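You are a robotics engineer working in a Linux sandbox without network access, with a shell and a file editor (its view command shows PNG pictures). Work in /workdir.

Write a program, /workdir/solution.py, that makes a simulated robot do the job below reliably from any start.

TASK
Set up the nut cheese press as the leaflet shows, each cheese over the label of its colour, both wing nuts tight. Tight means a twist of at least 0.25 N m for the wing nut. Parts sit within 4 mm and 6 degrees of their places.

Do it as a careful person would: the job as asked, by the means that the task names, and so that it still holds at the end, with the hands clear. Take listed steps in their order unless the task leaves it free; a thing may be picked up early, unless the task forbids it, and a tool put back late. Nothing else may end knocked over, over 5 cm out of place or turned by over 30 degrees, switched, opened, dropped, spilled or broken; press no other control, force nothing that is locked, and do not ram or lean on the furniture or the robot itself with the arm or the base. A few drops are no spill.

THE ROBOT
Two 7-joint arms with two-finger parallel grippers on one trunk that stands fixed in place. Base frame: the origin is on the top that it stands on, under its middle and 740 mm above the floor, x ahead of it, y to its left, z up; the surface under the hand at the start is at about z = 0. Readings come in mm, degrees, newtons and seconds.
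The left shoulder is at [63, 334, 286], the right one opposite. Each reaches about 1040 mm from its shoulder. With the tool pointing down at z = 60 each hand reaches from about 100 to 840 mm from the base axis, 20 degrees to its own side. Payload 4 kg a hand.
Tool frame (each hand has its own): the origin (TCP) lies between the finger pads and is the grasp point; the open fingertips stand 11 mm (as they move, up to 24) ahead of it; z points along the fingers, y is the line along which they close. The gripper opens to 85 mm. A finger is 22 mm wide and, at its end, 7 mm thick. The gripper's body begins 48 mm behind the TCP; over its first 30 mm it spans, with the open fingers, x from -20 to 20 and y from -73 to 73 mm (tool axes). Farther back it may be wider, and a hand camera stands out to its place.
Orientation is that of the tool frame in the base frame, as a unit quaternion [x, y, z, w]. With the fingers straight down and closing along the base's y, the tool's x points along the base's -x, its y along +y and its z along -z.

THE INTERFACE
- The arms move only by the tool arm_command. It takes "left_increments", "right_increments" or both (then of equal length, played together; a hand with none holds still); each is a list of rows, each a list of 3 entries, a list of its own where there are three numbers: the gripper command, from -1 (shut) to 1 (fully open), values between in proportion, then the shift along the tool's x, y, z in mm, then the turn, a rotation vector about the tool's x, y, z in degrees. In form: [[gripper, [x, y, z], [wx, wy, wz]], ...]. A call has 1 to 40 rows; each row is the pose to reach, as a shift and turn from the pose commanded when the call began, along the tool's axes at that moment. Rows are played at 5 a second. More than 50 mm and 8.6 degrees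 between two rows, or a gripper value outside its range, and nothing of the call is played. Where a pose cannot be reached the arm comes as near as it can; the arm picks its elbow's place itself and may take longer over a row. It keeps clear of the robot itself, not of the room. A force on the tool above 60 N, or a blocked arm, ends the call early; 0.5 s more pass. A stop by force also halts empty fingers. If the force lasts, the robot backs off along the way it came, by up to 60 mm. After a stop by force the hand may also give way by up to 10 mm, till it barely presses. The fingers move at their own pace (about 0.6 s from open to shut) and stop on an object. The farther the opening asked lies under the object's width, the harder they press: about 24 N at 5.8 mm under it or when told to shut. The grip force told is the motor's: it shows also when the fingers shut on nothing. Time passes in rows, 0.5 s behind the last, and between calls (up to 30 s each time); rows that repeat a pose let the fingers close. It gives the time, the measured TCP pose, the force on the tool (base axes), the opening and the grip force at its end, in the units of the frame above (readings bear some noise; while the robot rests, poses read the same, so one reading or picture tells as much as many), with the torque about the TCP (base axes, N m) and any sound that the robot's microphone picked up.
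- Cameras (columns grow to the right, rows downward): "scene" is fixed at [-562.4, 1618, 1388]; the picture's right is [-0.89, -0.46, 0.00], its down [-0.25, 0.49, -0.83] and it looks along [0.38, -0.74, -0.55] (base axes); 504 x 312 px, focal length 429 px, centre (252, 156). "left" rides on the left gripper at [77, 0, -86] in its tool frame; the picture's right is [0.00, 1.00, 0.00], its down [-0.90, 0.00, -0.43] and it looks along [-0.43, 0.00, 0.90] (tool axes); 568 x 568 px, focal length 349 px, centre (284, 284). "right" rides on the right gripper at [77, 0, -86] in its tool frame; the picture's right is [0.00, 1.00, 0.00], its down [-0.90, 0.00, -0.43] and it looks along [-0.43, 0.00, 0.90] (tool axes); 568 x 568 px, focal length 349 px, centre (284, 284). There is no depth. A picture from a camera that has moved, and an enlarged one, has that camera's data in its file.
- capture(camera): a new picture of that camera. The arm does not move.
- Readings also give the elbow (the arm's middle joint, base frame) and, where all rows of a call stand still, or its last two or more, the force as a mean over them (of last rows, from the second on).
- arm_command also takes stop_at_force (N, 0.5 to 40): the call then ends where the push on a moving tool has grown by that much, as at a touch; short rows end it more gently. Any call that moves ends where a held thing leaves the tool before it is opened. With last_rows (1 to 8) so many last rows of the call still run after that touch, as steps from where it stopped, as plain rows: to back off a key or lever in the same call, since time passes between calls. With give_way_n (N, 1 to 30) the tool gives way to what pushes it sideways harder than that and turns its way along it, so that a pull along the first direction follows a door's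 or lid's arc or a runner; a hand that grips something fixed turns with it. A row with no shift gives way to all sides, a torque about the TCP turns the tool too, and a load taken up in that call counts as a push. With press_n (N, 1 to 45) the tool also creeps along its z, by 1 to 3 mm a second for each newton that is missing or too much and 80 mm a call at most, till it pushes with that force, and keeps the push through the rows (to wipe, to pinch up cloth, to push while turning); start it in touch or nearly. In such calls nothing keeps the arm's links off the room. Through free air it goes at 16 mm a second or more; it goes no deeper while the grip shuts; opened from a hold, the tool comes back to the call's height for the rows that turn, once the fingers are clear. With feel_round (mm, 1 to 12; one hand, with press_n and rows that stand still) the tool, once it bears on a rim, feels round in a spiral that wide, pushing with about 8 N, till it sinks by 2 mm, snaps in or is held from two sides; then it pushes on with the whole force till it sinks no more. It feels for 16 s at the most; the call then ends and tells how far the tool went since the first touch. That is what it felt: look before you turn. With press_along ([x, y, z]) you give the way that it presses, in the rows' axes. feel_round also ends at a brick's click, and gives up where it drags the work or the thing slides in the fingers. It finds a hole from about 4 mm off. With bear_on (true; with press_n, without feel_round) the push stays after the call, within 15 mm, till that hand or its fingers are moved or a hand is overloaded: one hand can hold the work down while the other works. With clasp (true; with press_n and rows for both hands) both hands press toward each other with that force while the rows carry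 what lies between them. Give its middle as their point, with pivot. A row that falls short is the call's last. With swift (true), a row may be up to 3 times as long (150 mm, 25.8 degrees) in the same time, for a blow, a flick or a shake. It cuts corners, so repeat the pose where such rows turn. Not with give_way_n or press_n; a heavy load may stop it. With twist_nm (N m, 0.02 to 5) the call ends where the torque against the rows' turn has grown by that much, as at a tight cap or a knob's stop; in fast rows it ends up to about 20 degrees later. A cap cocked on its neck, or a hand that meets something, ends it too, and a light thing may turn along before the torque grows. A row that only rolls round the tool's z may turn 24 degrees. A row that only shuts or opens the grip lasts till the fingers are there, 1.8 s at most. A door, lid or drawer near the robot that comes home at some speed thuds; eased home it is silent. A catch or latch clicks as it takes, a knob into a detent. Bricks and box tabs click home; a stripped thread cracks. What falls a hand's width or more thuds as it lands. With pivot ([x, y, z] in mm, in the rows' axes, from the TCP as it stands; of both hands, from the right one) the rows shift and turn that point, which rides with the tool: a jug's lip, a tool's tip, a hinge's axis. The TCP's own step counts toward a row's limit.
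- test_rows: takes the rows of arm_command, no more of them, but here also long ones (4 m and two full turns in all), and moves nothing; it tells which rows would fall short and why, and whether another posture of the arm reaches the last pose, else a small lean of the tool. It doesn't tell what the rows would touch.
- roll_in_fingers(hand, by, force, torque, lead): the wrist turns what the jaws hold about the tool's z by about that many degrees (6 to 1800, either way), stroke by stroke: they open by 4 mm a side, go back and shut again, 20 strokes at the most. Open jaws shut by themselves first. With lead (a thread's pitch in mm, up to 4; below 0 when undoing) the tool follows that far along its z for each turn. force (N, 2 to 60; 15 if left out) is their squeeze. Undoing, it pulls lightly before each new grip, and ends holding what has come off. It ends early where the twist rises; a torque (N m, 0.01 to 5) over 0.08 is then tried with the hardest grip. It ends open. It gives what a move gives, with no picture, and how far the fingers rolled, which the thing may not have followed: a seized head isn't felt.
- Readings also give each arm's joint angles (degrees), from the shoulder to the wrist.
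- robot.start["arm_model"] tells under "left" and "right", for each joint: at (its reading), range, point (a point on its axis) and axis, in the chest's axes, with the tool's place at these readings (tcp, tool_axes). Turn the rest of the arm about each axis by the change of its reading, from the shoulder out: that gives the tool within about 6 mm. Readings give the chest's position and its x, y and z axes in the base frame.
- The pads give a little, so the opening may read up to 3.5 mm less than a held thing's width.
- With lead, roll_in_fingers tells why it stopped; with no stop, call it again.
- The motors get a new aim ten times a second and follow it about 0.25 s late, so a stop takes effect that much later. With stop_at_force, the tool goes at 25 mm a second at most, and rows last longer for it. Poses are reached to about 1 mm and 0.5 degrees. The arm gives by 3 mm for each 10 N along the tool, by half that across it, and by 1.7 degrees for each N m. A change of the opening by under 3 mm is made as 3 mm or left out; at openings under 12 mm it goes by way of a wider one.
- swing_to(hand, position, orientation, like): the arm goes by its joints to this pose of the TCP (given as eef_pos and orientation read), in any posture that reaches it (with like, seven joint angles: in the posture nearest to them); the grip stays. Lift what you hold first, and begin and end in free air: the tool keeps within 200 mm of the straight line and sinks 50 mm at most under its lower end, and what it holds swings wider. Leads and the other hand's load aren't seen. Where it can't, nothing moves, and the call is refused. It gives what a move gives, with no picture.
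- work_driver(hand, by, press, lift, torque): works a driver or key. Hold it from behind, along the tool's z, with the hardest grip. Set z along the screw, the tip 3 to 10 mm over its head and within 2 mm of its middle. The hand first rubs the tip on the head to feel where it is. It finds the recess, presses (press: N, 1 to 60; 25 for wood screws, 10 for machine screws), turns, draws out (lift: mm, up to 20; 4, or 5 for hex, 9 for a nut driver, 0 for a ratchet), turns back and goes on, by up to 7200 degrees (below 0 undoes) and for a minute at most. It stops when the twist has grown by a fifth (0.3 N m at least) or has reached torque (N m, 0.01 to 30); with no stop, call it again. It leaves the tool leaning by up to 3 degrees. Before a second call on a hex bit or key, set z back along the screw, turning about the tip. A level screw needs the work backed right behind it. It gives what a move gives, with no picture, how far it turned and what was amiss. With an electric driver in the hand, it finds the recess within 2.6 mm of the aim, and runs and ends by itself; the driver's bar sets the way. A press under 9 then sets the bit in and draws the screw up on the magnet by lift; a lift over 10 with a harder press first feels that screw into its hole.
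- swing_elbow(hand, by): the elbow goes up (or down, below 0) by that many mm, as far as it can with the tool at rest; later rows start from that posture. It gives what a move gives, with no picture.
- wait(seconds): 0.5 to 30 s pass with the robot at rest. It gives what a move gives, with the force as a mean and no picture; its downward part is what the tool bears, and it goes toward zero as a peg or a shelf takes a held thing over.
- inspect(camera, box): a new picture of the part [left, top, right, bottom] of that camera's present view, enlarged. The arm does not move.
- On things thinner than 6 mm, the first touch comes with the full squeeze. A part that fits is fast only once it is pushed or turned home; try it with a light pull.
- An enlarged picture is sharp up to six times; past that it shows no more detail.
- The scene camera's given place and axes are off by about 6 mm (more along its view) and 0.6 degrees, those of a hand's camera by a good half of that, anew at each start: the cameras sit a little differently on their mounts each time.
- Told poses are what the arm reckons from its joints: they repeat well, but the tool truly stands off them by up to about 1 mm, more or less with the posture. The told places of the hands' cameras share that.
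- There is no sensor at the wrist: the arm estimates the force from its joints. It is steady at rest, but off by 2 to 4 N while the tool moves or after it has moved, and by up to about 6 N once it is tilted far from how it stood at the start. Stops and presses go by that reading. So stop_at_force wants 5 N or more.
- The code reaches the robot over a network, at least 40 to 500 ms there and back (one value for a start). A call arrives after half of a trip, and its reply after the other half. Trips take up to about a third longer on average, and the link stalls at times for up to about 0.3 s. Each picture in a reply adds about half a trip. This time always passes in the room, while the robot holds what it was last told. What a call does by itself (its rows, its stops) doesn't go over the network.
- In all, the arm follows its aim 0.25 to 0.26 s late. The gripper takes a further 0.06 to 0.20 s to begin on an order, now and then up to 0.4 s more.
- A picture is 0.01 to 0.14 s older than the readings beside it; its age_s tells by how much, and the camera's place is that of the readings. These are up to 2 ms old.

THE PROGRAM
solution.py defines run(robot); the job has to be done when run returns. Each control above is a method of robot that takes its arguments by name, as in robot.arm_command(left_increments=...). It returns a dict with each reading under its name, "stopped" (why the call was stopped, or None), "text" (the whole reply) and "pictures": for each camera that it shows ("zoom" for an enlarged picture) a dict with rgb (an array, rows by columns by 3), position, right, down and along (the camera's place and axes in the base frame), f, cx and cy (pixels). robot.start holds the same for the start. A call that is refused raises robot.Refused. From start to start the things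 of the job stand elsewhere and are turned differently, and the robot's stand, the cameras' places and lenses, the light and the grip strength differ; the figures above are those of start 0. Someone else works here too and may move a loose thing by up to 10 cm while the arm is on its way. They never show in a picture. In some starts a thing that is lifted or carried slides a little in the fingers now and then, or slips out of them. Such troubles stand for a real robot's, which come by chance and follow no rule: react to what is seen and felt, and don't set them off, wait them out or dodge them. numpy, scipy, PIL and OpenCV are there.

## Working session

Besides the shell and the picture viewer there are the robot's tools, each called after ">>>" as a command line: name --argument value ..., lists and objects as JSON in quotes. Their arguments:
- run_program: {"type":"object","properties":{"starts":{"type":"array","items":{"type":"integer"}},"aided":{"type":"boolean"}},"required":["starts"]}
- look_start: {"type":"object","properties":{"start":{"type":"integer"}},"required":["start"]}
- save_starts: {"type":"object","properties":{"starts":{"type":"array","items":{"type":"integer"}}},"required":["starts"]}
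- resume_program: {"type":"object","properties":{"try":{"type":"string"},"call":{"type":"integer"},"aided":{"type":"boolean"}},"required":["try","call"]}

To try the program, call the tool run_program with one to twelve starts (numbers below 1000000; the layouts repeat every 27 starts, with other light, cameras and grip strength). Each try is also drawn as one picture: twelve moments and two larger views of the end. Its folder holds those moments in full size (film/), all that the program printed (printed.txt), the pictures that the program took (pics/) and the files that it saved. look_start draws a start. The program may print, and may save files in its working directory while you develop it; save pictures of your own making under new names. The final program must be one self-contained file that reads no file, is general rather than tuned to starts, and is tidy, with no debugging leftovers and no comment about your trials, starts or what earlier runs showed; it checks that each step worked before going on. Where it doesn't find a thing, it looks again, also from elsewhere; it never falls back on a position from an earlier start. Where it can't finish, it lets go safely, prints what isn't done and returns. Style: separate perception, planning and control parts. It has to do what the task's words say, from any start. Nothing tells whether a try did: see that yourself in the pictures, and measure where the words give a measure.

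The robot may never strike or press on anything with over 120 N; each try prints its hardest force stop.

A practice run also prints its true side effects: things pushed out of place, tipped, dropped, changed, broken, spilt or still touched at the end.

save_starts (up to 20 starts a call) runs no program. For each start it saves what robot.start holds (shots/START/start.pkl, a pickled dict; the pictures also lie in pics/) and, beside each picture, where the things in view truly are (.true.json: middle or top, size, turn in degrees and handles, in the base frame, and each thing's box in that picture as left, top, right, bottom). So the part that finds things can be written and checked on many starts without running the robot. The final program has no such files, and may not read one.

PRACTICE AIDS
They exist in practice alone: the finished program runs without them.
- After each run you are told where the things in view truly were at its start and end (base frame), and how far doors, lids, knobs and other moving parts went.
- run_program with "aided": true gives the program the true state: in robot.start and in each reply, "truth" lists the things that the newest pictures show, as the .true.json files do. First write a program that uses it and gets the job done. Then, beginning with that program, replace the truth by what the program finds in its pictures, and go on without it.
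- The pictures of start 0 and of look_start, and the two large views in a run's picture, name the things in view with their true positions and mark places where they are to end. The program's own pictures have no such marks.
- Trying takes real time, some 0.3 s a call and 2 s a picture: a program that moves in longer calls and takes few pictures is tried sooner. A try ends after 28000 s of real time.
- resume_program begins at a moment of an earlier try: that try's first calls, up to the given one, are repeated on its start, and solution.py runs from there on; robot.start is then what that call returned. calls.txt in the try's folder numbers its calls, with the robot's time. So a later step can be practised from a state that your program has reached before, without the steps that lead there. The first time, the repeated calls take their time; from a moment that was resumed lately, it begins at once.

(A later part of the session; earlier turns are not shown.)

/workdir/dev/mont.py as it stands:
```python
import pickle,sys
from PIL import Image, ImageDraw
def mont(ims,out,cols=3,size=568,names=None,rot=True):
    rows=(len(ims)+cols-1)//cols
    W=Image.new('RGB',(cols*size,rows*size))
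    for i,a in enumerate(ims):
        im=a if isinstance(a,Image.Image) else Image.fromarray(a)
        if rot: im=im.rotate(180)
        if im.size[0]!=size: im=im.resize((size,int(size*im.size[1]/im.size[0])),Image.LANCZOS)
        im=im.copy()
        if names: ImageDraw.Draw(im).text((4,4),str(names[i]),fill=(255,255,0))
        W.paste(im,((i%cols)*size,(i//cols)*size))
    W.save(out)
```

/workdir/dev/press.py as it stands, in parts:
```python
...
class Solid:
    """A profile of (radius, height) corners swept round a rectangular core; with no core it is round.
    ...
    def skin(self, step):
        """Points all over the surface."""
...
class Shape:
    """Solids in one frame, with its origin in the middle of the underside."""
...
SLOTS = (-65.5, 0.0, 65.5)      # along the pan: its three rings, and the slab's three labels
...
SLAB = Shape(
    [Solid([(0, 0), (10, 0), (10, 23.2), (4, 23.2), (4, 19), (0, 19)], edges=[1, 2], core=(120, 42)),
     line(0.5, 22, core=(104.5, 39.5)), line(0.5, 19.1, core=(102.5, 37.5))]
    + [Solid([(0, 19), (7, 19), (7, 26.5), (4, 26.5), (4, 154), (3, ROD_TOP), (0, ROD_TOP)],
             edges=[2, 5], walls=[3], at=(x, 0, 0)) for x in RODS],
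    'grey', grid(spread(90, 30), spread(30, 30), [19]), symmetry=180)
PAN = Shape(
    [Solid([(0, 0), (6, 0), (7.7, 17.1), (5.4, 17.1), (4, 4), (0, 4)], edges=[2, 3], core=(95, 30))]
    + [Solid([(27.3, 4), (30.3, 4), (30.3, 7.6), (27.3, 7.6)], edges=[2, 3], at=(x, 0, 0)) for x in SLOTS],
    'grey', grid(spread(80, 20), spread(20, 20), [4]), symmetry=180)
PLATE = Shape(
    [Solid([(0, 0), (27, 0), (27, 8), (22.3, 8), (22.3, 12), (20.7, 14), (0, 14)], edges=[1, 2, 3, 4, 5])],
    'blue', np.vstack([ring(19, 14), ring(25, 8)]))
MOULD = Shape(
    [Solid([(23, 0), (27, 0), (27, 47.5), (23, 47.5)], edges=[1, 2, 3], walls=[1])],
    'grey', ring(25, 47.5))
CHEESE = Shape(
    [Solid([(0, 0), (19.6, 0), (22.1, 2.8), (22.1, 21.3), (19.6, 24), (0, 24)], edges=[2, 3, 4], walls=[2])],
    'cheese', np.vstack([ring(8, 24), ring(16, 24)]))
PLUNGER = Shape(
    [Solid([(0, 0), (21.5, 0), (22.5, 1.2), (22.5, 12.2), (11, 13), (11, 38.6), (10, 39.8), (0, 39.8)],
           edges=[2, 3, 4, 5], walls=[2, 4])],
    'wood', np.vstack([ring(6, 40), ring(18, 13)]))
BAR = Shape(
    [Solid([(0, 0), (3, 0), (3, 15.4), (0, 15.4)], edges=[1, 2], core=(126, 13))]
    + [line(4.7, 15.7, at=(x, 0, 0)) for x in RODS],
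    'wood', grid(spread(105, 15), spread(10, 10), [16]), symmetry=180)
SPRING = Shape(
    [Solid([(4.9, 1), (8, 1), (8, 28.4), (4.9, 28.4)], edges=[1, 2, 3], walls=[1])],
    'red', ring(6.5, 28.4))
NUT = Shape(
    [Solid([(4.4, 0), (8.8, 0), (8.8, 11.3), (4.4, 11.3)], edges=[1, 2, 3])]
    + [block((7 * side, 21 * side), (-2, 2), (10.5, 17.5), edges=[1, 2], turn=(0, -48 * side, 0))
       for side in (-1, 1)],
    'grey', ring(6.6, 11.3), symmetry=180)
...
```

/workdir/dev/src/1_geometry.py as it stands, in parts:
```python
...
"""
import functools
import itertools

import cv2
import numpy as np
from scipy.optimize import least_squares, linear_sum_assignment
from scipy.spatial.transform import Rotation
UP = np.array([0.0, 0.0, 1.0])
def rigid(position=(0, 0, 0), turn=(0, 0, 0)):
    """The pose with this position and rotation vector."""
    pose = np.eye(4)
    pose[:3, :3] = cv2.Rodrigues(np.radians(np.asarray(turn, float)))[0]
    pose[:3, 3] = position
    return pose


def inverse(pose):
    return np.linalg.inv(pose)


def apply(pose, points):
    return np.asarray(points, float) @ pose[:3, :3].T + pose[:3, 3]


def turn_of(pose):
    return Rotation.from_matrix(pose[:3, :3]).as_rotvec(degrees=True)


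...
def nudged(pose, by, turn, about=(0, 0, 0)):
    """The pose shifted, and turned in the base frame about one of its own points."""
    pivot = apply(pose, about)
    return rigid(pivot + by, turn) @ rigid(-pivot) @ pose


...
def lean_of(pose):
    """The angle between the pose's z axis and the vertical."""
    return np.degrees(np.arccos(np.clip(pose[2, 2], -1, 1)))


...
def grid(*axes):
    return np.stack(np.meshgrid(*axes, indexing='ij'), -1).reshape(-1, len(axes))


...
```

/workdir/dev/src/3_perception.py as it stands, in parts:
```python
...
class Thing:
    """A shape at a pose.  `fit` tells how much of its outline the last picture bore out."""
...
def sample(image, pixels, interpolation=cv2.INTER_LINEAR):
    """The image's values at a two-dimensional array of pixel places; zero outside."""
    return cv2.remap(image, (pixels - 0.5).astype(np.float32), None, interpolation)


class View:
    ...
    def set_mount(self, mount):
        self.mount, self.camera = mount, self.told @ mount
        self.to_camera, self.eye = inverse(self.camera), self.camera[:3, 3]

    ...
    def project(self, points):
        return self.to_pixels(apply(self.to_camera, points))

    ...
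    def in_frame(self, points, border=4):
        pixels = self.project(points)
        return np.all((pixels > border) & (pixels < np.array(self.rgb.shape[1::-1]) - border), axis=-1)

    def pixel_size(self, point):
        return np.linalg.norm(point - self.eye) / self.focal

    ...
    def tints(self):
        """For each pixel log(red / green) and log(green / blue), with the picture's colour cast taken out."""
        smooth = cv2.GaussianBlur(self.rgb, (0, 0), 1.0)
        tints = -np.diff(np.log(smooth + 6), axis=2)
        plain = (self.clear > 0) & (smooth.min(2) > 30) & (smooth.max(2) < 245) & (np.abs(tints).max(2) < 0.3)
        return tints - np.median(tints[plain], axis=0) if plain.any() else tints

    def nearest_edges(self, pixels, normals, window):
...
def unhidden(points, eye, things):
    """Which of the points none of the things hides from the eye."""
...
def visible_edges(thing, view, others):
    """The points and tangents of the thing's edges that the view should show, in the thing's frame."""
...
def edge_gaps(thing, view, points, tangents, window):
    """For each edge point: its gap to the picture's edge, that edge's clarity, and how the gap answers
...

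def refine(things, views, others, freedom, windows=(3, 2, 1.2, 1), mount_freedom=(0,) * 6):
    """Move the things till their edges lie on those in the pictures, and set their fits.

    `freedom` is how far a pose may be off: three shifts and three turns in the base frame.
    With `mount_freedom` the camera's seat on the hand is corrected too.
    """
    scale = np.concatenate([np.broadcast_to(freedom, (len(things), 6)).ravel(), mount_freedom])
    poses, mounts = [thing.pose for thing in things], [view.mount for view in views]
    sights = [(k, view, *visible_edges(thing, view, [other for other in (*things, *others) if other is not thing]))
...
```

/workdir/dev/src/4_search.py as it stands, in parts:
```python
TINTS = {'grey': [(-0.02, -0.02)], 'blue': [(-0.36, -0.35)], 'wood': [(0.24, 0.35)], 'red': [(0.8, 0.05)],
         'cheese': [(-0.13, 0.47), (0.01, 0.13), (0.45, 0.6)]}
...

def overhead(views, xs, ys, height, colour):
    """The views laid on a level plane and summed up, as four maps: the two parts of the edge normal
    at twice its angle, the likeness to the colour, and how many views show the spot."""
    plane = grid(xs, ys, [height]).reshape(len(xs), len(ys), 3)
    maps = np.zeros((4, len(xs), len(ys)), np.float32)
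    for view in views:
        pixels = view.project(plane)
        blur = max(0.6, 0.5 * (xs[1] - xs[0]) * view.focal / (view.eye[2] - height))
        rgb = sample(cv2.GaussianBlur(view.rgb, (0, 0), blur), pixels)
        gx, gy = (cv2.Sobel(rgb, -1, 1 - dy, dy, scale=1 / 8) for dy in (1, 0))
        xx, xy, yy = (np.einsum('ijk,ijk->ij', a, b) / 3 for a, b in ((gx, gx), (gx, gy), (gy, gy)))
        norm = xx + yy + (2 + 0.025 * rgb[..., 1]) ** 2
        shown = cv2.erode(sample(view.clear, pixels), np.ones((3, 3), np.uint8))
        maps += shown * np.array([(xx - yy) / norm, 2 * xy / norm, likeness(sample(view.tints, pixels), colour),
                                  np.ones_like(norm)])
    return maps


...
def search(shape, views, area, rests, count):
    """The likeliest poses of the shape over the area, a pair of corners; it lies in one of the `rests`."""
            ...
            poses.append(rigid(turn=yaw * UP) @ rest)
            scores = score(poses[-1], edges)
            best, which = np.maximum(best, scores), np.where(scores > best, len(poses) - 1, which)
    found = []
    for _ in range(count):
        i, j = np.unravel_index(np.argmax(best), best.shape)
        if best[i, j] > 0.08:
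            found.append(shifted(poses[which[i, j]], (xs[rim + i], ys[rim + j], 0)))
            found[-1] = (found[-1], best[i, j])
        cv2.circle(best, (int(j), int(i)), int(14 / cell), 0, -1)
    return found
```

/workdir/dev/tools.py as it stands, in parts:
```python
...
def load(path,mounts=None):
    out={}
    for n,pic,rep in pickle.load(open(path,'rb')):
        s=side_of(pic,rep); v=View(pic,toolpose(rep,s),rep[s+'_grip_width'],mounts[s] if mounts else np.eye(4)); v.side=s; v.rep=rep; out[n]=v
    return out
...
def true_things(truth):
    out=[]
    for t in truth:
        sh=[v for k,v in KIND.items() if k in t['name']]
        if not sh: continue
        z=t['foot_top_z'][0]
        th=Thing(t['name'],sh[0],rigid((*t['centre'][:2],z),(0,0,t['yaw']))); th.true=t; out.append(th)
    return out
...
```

```bash
cd /workdir; python - <<'E'
p='dev/src/3_perception.py'
s=open(p).read()
# freedom as a matrix, colour in the fit
old=s[s.index('def refine('):]
new='''TINTS = {'grey': [(0, 0)], 'blue': [(-0.36, -0.35)], 'wood': [(0.24, 0.35)], 'red': [(0.8, 0.05)],
         'cheese': [(-0.13, 0.47), (0.01, 0.13), (0.45, 0.6)]}


def likeness(tints, colour):
    """How near the tints lie to the named colour, from 0 to 1."""
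    return np.max([np.exp(-0.5 * ((tints - tint) ** 2).sum(-1) / (0.13 + 0.15 * np.hypot(*tint)) ** 2)
                   for tint in TINTS[colour]], axis=0)


def tints_at(points, views, things):
    """The tints that the views show at those of the points that the things leave in sight."""
    tints = [np.zeros((0, 2))]
    for view in views:
        seen = points[view.in_frame(points) & unhidden(points, view.eye, [view.hand, *things])]
        if len(seen):
            tints.append(sample(view.tints, view.project(seen)[None])[0])
    return np.vstack(tints)


def leeway(shift=0.0, turn=0.0, axes=np.eye(3)):
    """How far a pose may be off: shifts along three axes and turns about them, as a matrix."""
    return block_diag(axes * shift, axes * turn)


def refine(things, views, others, freedom, windows, mount_freedom=leeway()):
    """Move the things, within their freedom, till their edges lie on those in the pictures; set their fits.

    Edges are sought within each of the `windows` (pixels) in turn.  With `mount_freedom` the camera's
    seat on the hand is corrected too.
    """
    scale = block_diag(*[freedom] * len(things), mount_freedom)
    poses, mounts = [thing.pose for thing in things], [view.mount for view in views]
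    sights = [(k, view, *visible_edges(thing, view, [other for other in (*things, *others) if other is not thing]))
              for k, thing in enumerate(things) for view in views]
    sights = [sight for sight in sights if len(sight[2]) > 8]
    for thing in things:
        thing.fit = 0.0
    if not sights:
        return
    owner = np.concatenate([np.full(len(points), k) for k, _, points, _ in sights])
    share = np.concatenate([np.full(len(points), min(1, 60 / len(points))) for _, _, points, _ in sights])
    state = np.zeros(len(scale))
    for window in windows:
        found = [edge_gaps(things[k], view, points, tangents, window) for k, view, points, tangents in sights]
        gap, clarity, of_thing, of_camera = map(np.concatenate, zip(*found))
        slope = np.hstack([of_thing * (owner == k)[:, None] for k in range(len(things))] + [of_camera]) @ scale
        step = np.zeros(len(scale))
        for _ in range(4):
            weight = share * clarity / (1 + ((gap - slope @ step) / (0.6 * window)) ** 2)
            normal = slope.T @ (slope * weight[:, None]) + np.eye(len(scale))
            step = np.linalg.solve(normal, slope.T @ (weight * gap) - state)
        state += step
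        *moves, seat = (scale @ state).reshape(-1, 2, 3)
        for thing, pose, move in zip(things, poses, moves):
            thing.pose = nudged(pose, *move, thing.shape.middle)
        for view, mount in zip(views, mounts):
            view.set_mount(mount @ rigid(*seat))
    agreement = clarity * np.exp(-0.5 * ((gap - slope @ step) / 1.2) ** 2)
    for k in np.unique(owner):
        thing = things[k]
        tints = tints_at(apply(thing.pose, thing.shape.paint), views, [*things, *others])
        colour = likeness(tints, thing.shape.colour).mean() if len(tints) else 1
        thing.fit = float(agreement[owner == k].mean() * min(1, 0.3 + 1.4 * colour))


def fitted(thing, views, others, freedom):
    """A copy of the thing, refined from its pose and, unless that fits well, from poses round it."""
    window = max(3, 2 / min(view.pixel_size(thing.middle) for view in views))
    best = None
    for step in [np.zeros(6)] + [sign * step for step in freedom.T if step.any() for sign in (1, -1)]:
        trial = Thing(thing.name, thing.shape, nudged(thing.pose, *step.reshape(2, 3), thing.shape.middle))
        refine([trial], views, others, freedom, np.geomspace(window, 1.5, 4))
        refine([trial], views, others, freedom / 3, (1.2, 1))
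        if best is None or trial.fit > best.fit + 0.02:
            best = trial
        if best.fit > 0.7 and thing.shape is not BAR:
            break
    return best
'''
s=s.replace(old,new)
s=s.replace("""        return tints - np.median(tints[plain], axis=0) if plain.any() else tints
""","""        cast = np.median(tints[plain], axis=0) if plain.any() else 0
        return (tints - cast) * (smooth.min(2, keepdims=True) < 225)
""")
open(p,'w').write(s)
p='dev/src/1_geometry.py'
s=open(p).read()
s=s.replace("from scipy.optimize import least_squares, linear_sum_assignment","from scipy.linalg import block_diag\nfrom scipy.optimize import linear_sum_assignment").replace("import functools\nimport itertools\n","import collections\nimport functools\n")
open(p,'w').write(s)

p='dev/src/4_search.py'
s=open(p).read()
s='\n\n'+s[s.index('def overhead'):]
s=s.replace("""            found[-1] = (found[-1], best[i, j])
""","")
s+='''

TRAY_FLOOR = 4.0
GOOD_FIT = 0.42


def freedom_of(shape):
    """How far a thing that was seen before may be off, as it stands on its support."""
    if shape is BAR:
        return leeway((3, 3, 3), (4, 12, 2))
    return leeway((2.5, 2.5, 0), (0, 0, 250 / shape.radius if shape.symmetry else 0))


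def overlap(thing, other):
    """Whether the two would take up the same room."""
    first, second = sorted((thing, other), key=lambda t: t.shape.radius)
    points = apply(first.pose, first.shape.skin[::5])
    local = apply(inverse(second.pose), points)
    inside = np.all((local > second.shape.low + 3) & (local < second.shape.high - 3), axis=1)
    if not second.shape.symmetry:
        inside &= np.hypot(*local[:, :2].T) < second.shape.radius - 3
    return inside.mean() > 0.1


def find(name, shape, count, views, area, others):
    """Up to `count` things of the shape that stand in the area, clear of the others; the best fit first."""
    heights = (4, 12, 20) if shape is BAR else (0,) if shape is SLAB else (TRAY_FLOOR,)
    guesses = [Thing(name, shape, pose)
               for pose in search(shape, views, area, [rigid(height * UP) for height in heights], count + 3)]
    freedom = freedom_of(shape) + leeway((0, 0, 2 * (len(views) > 1 and shape is not SLAB)))
    trials = [fitted(guess, views, others, freedom) for guess in guesses
              if not any(overlap(guess, other) for other in others)]
    log('find', name, [(round(t.fit, 2), t.pose[:3, 3].round(1).tolist()) for t in trials])  #DEV
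    found = []
    for trial in sorted(trials, key=lambda trial: -trial.fit):
        if trial.fit > GOOD_FIT and not any(overlap(trial, other) for other in found):
            found.append(trial)
    return found[:count]


def calibrate(views, shapes, area):
    """The camera's true seat on the hand, from views of a tray with three things of each of the shapes."""
    things = [Thing('', shape, pose)
              for shape in shapes for pose in search(shape, views, area, [rigid(TRAY_FLOOR * UP)], 3)]
    refine(things, views, [], leeway((3, 3, 0)), (7, 5, 4, 3, 2, 1.5), leeway((1.5, 1.5, 4), 0.3))
    things = [thing for thing in things if thing.fit > 0.3]
    refine(things, views, [], leeway((1, 1, 0)), (2, 1.5, 1, 1), leeway((0.7, 0.7, 2), 0.15))
    log('mount', views[0].mount[:3, 3], turn_of(views[0].mount), [round(t.fit, 2) for t in things])  #DEV
    return views[0].mount


def read_labels(slab, views, others):
    """The tints of the three labels on the slab's side, in the order of SLOTS; None if they don't show."""
    for side in (-1, 1):
        patches = [apply(slab.pose, grid(slot + np.array([-19, -17, 17, 19]), [52 * side], (9, 12, 15)))
                   for slot in SLOTS]
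        tints = [tints_at(patch, views, [slab, *others]) for patch in patches]
        if min(map(len, tints)) >= 6:
            tints = np.array([np.median(tint, axis=0) for tint in tints])
            if np.ptp(tints, axis=0).max() > 0.25:
                return tints
    return None


def matched(cheeses, tints, labels):
    """The cheeses in the order of the labels that are nearest to their tints."""
    _, order = linear_sum_assignment(((labels[:, None] - np.array(tints)) ** 2).sum(2))
    return [cheeses[k] for k in order]
'''
open(p,'w').write(s)
E
cat > /tmp/t9.py <<'E'
import sys,time; sys.path.insert(0,'/workdir/dev')
from tools import *
press.log=lambda *a: print('   ',*a) if len(sys.argv)>2 else None
AREA={'l':[(190,-180),(580,500)],'r':[(190,-540),(600,200)]}
for s in map(int,sys.argv[1].split(',')):
    V=load(f'runs/008_start{s}/log.pkl'); t0=time.time()
    T=true_things(V['l0'].rep['truth'])+true_things(V['r0'].rep['truth'])+true_things(V['mid'].rep['truth'])
    L=[V[n] for n in 'mid label l0 l1 l2'.split()]; R=[V[n] for n in 'r0 r1 r2 r3'.split()]
    m=calibrate(L[2:],(PLATE,MOULD),AREA['l']); [v.set_mount(m) for v in L]
    calibrate(R,(CHEESE,PLUNGER),AREA['r'])
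    S=[]; o=[]
    for nm,sh,n,vs,a in (('pan',PAN,1,L,'l'),('slab',SLAB,1,L,'l'),('plate',PLATE,3,L,'l'),('mould',MOULD,3,L,'l'),('bar',BAR,1,R,'r'),('plunger',PLUNGER,3,R,'r'),('cheese',CHEESE,3,R,'r'),('spring',SPRING,2,R+L[:2],'r'),('nut',NUT,2,R,'r')):
        F=find(nm,sh,n,vs,AREA[a],S); S+=F; tr=[t for t in T if t.shape is sh]
        o.append(nm[:3]+' '+' '.join('%.2f(%s,%.1f)'%(t.fit,'%.0f'%min(np.linalg.norm(t.pose[:2,3]-u.pose[:2,3]) for u in tr) if tr else '',t.pose[2,3]) for t in F)+('' if len(F)==n else ' MISSING'))
    print(s,'%.0fs'%(time.time()-t0),' | '.join(o)); print('    labels',read_labels(S[1],L[1:2],[]).round(2).tolist(), 'roll %.1f'%lean_of([t for t in S if t.shape is BAR][0].pose))
E
python /tmp/t9.py 0,2,3,4,5,6,7,8,9,10,11,12
```

```text
0 18s pan 0.79(1,3.2) | sla 0.75(0,0.0) | pla 0.82(1,3.6) 0.76(1,3.4) 0.75(1,3.8) | mou 0.90(0,4.2) 0.88(1,3.8) 0.84(0,3.6) | bar 0.84(3,6.2) | plu 0.76(1,2.3) 0.73(1,3.1) 0.73(0,3.6) | che 0.77(1,4.8) 0.76(1,4.9) 0.74(1,4.6) | spr 0.78(186,3.4) 0.70(1,0.2) | nut 0.63(,2.7) 0.60(,2.7)
    labels [[-0.16, 0.46], [0.04, 0.15], [0.48, 0.49]] roll 24.3
2 19s pan 0.80(0,3.0) | sla 0.74(1,0.0) | pla 0.89(1,4.3) 0.83(1,3.4) 0.79(1,3.6) | mou 0.92(0,3.9) 0.89(0,3.7) 0.81(1,3.4) | bar 0.89(2,16.4) | plu 0.78(2,2.1) 0.76(1,2.9) 0.73(1,2.2) | che 0.78(1,5.1) 0.75(2,5.2) 0.74(0,4.9) | spr 0.77(1,5.5) 0.75(54,5.5) | nut 0.63(,3.2) 0.59(,3.1)
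    labels [[-0.14, 0.43], [0.05, 0.18], [0.51, 0.48]] roll 1.2
3 19s pan 0.79(1,1.2) | sla 0.76(1,0.0) | pla 0.90(1,3.6) 0.83(1,3.6) 0.82(1,3.1) | mou 0.90(1,3.5) 0.88(0,3.9) 0.83(1,3.8) | bar 0.86(1,14.8) | plu 0.75(1,3.9) 0.72(0,1.6) 0.70(1,2.8) | che 0.74(0,4.8) 0.71(1,4.2) 0.71(1,5.2) | spr 0.75(1,4.5) 0.68(2,-1.0) | nut 0.60(,2.7) 0.54(,3.1)
    labels [[-0.13, 0.39], [0.04, 0.16], [0.45, 0.35]] roll 2.6
4 19s pan 0.77(1,2.6) | sla 0.70(1,0.0) | pla 0.77(0,3.5) 0.73(1,3.4) 0.69(1,2.3) | mou 0.90(1,3.8) 0.89(1,4.2) 0.84(1,3.3) | bar 0.91(3,13.3) | plu 0.78(1,2.6) 0.78(1,3.7) 0.74(0,2.8) | che 0.80(2,4.9) 0.79(1,4.8) 0.75(1,4.8) | spr 0.76(1,3.5) 0.68(2,0.9) | nut 0.65(,3.0) 0.62(,3.0)
    labels [[-0.13, 0.46], [0.04, 0.16], [0.45, 0.43]] roll 1.0
5 22s pan 0.76(1,2.3) | sla 0.60(0,0.0) | pla 0.75(1,3.4) 0.74(1,2.4) 0.68(1,3.7) | mou 0.91(1,3.9) 0.90(0,4.5) 0.82(1,3.0) | bar 0.85(1,15.9) | plu 0.77(1,3.9) 0.71(1,3.9) 0.69(1,3.2) | che 0.82(1,4.1) 0.79(2,4.3) 0.73(2,5.0) | spr 0.69(211,4.4) 0.63(2,0.9) | nut 0.60(,2.2) 0.54(,1.7)
    labels [[-0.08, 0.49], [-0.01, 0.11], [0.35, 0.48]] roll 1.3
6 20s pan 0.70(3,3.6) | sla 0.67(0,0.0) | pla 0.91(2,4.5) 0.79(2,2.4) 0.77(1,3.7) | mou 0.90(2,3.6) 0.88(2,4.2) 0.79(2,3.2) | bar 0.89(1,16.6) | plu 0.78(1,2.8) 0.77(1,3.6) 0.73(1,3.3) | che 0.80(1,4.4) 0.77(1,5.0) 0.76(1,4.3) | spr 0.65(389,5.4) 0.44(3,1.7) | nut 0.63(,3.4) 0.60(,3.5)
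    labels [[-0.12, 0.42], [0.05, 0.16], [0.47, 0.42]] roll 1.1
7 17s pan 0.79(0,2.7) | sla 0.71(1,0.0) | pla 0.85(0,4.5) 0.75(1,3.3) 0.74(1,2.7) | mou 0.90(1,4.1) 0.87(1,3.9) 0.76(1,3.9) | bar 0.91(1,16.4) | plu 0.79(1,2.5) 0.77(1,3.4) 0.73(1,2.5) | che 0.80(1,4.6) 0.77(0,4.8) 0.76(1,5.3) | spr 0.72(1,0.4) 0.70(181,4.0) | nut 0.64(,3.6) 0.62(,3.6)
    labels [[-0.11, 0.38], [0.04, 0.16], [0.4, 0.33]] roll 0.9
8 19s pan 0.77(1,2.2) | sla 0.69(1,0.0) | pla 0.75(1,2.9) 0.72(1,2.6) 0.68(1,3.0) | mou 0.89(0,4.3) 0.88(1,3.8) 0.85(1,3.3) | bar 0.91(3,16.2) | plu 0.82(3,2.3) 0.79(2,2.6) 0.73(2,1.7) | che 0.80(1,5.1) 0.80(1,5.2) 0.78(2,5.4) | spr 0.82(2,4.0) 0.72(2,1.0) | nut 0.64(,3.7) 0.64(,3.3)
    labels [[-0.12, 0.42], [0.06, 0.18], [0.49, 0.42]] roll 13.6
9 21s pan 0.67(1,2.3) | sla 0.65(1,0.0) | pla 0.78(1,3.4) 0.74(1,2.5) 0.73(1,2.3) | mou 0.89(0,4.1) 0.87(0,3.8) 0.72(0,2.9) | bar 0.81(2,13.9) | plu 0.76(2,1.7) 0.74(1,3.7) 0.73(2,2.3) | che 0.72(1,5.1) 0.72(1,5.2) 0.72(1,4.6) | spr 0.69(2,1.3) 0.61(223,3.8) | nut 0.62(,1.7) 0.56(,2.0)
    labels [[-0.11, 0.49], [0.05, 0.22], [0.45, 0.43]] roll 9.6
10 19s pan 0.79(1,2.8) | sla 0.80(0,0.0) | pla 0.83(0,4.1) 0.79(1,2.8) 0.71(0,2.7) | mou 0.91(1,3.9) 0.91(1,3.9) 0.89(1,3.0) | bar 0.92(2,16.2) | plu 0.78(2,4.1) 0.77(0,3.0) 0.77(1,3.4) | che 0.80(1,4.5) 0.79(1,4.3) 0.76(1,4.6) | spr 0.73(1,2.5) 0.69(1,-0.4) | nut 0.66(,2.7) 0.61(,2.9)
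    labels [[-0.13, 0.46], [0.04, 0.17], [0.5, 0.47]] roll 0.8
11 19s pan 0.82(0,2.9) | sla 0.79(1,0.0) | pla 0.89(1,4.5) 0.83(0,2.8) 0.75(1,3.0) | mou 0.89(0,3.8) 0.87(1,3.9) 0.81(0,3.5) | bar 0.92(1,13.7) | plu 0.80(1,2.8) 0.79(0,3.9) 0.72(0,2.7) | che 0.81(0,4.5) 0.77(1,4.6) 0.77(1,4.5) | spr 0.70(309,5.2) 0.67(1,1.1) | nut 0.64(,3.2) 0.62(,3.0)
    labels [[-0.11, 0.39], [0.05, 0.15], [0.46, 0.34]] roll 10.2
12 19s pan 0.74(1,2.4) | sla 0.68(1,0.0) | pla 0.75(0,3.8) 0.69(1,3.3) 0.65(0,2.4) | mou 0.88(0,4.2) 0.86(0,3.9) 0.75(1,3.7) | bar 0.89(1,16.0) | plu 0.78(2,2.6) 0.75(1,3.9) 0.73(2,3.3) | che 0.79(1,4.7) 0.78(1,4.6) 0.75(1,4.4) | spr 0.76(2,5.3) 0.62(2,1.4) | nut 0.63(,3.2) 0.59(,3.3)
    labels [[-0.12, 0.47], [0.05, 0.18], [0.51, 0.46]] roll 0.5
```

```bash
cd /workdir; cat > /tmp/t10.py <<'E'
import sys,time; sys.path.insert(0,'/workdir/dev')
from tools import *
M=pickle.load(open('/tmp/mounts.pkl','rb'))
def tray(a,b,r=12,h=14): return Shape([Solid([(0,0),(r,0),(r,h),(r-3,h),(r-3,4),(0,4)],edges=[2],core=(a-r,b-r))],'grey',grid([0],[0],[4]),symmetry=180)
ims=[]
for s in (0,3,5,9):
    V=load(f'runs/008_start{s}/log.pkl',M[s])
    for side,ns,c in (('l','l0 l1 l2',(365,272)),('r','r0 r1 r2 r3',(365,-325))):
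        vs=[V[n] for n in ns.split()]; res=[]
        # plane sweep of the dark outline
        for h in (8,10,12,14):
            xs=np.arange(170,560,.5); ys=np.arange(c[1]-190,c[1]+190,.5); P=grid(xs,ys,[h]).reshape(len(xs),len(ys),3)
            num=sum(sample(v.rgb.mean(2),v.project(P))*sample(v.clear,v.project(P)) for v in vs); den=sum(sample(v.clear,v.project(P)) for v in vs)
            im=num/np.maximum(den,1e-3)
            m=cv2.morphologyEx(((im<110)&(den>.5)).astype(np.uint8),cv2.MORPH_CLOSE,np.ones((9,9)))
            cs=max(cv2.findContours(m,0,1)[0],key=cv2.contourArea); (cx,cy),(w,hh),a=cv2.minAreaRect(cs); res.append((h,round(w/2,1),round(hh/2,1),round(a)))
            if h==12: ims.append(cv2.cvtColor(im.astype(np.uint8),cv2.COLOR_GRAY2RGB))
        print(s,side,res)
mont(ims[:4],'/tmp/m.png',cols=2,size=760)
E
python /tmp/t10.py
```

```text
0 l [(8, 303.2, 282.9, 89), (10, 301.6, 281.0, 89), (12, 299.2, 279.2, 89), (14, 297.6, 277.3, 89)]
0 r [(8, 337.0, 340.5, 0), (10, 336.0, 337.0, 0), (12, 335.0, 335.0, 0), (14, 334.0, 337.5, 0)]
3 l [(8, 342.0, 346.5, 90), (10, 314.5, 358.5, 90), (12, 313.0, 376.0, 90), (14, 311.0, 343.5, 90)]
3 r [(8, 317.4, 319.2, 2), (10, 316.7, 316.7, 2), (12, 315.8, 314.7, 2), (14, 315.1, 312.7, 2)]
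5 l [(8, 303.5, 301.9, 87), (10, 301.4, 299.9, 87), (12, 299.6, 300.9, 87), (14, 297.9, 298.9, 87)]
5 r [(8, 320.0, 310.2, 2), (10, 319.1, 308.9, 2), (12, 318.5, 310.8, 2), (14, 317.7, 304.6, 2)]
9 l [(8, 301.8, 281.2, 89), (10, 299.7, 279.9, 89), (12, 297.9, 278.1, 89), (14, 295.9, 276.5, 89)]
9 r [(8, 323.1, 330.5, 89), (10, 321.1, 328.6, 89), (12, 319.1, 326.8, 89), (14, 316.5, 324.8, 89)]
```

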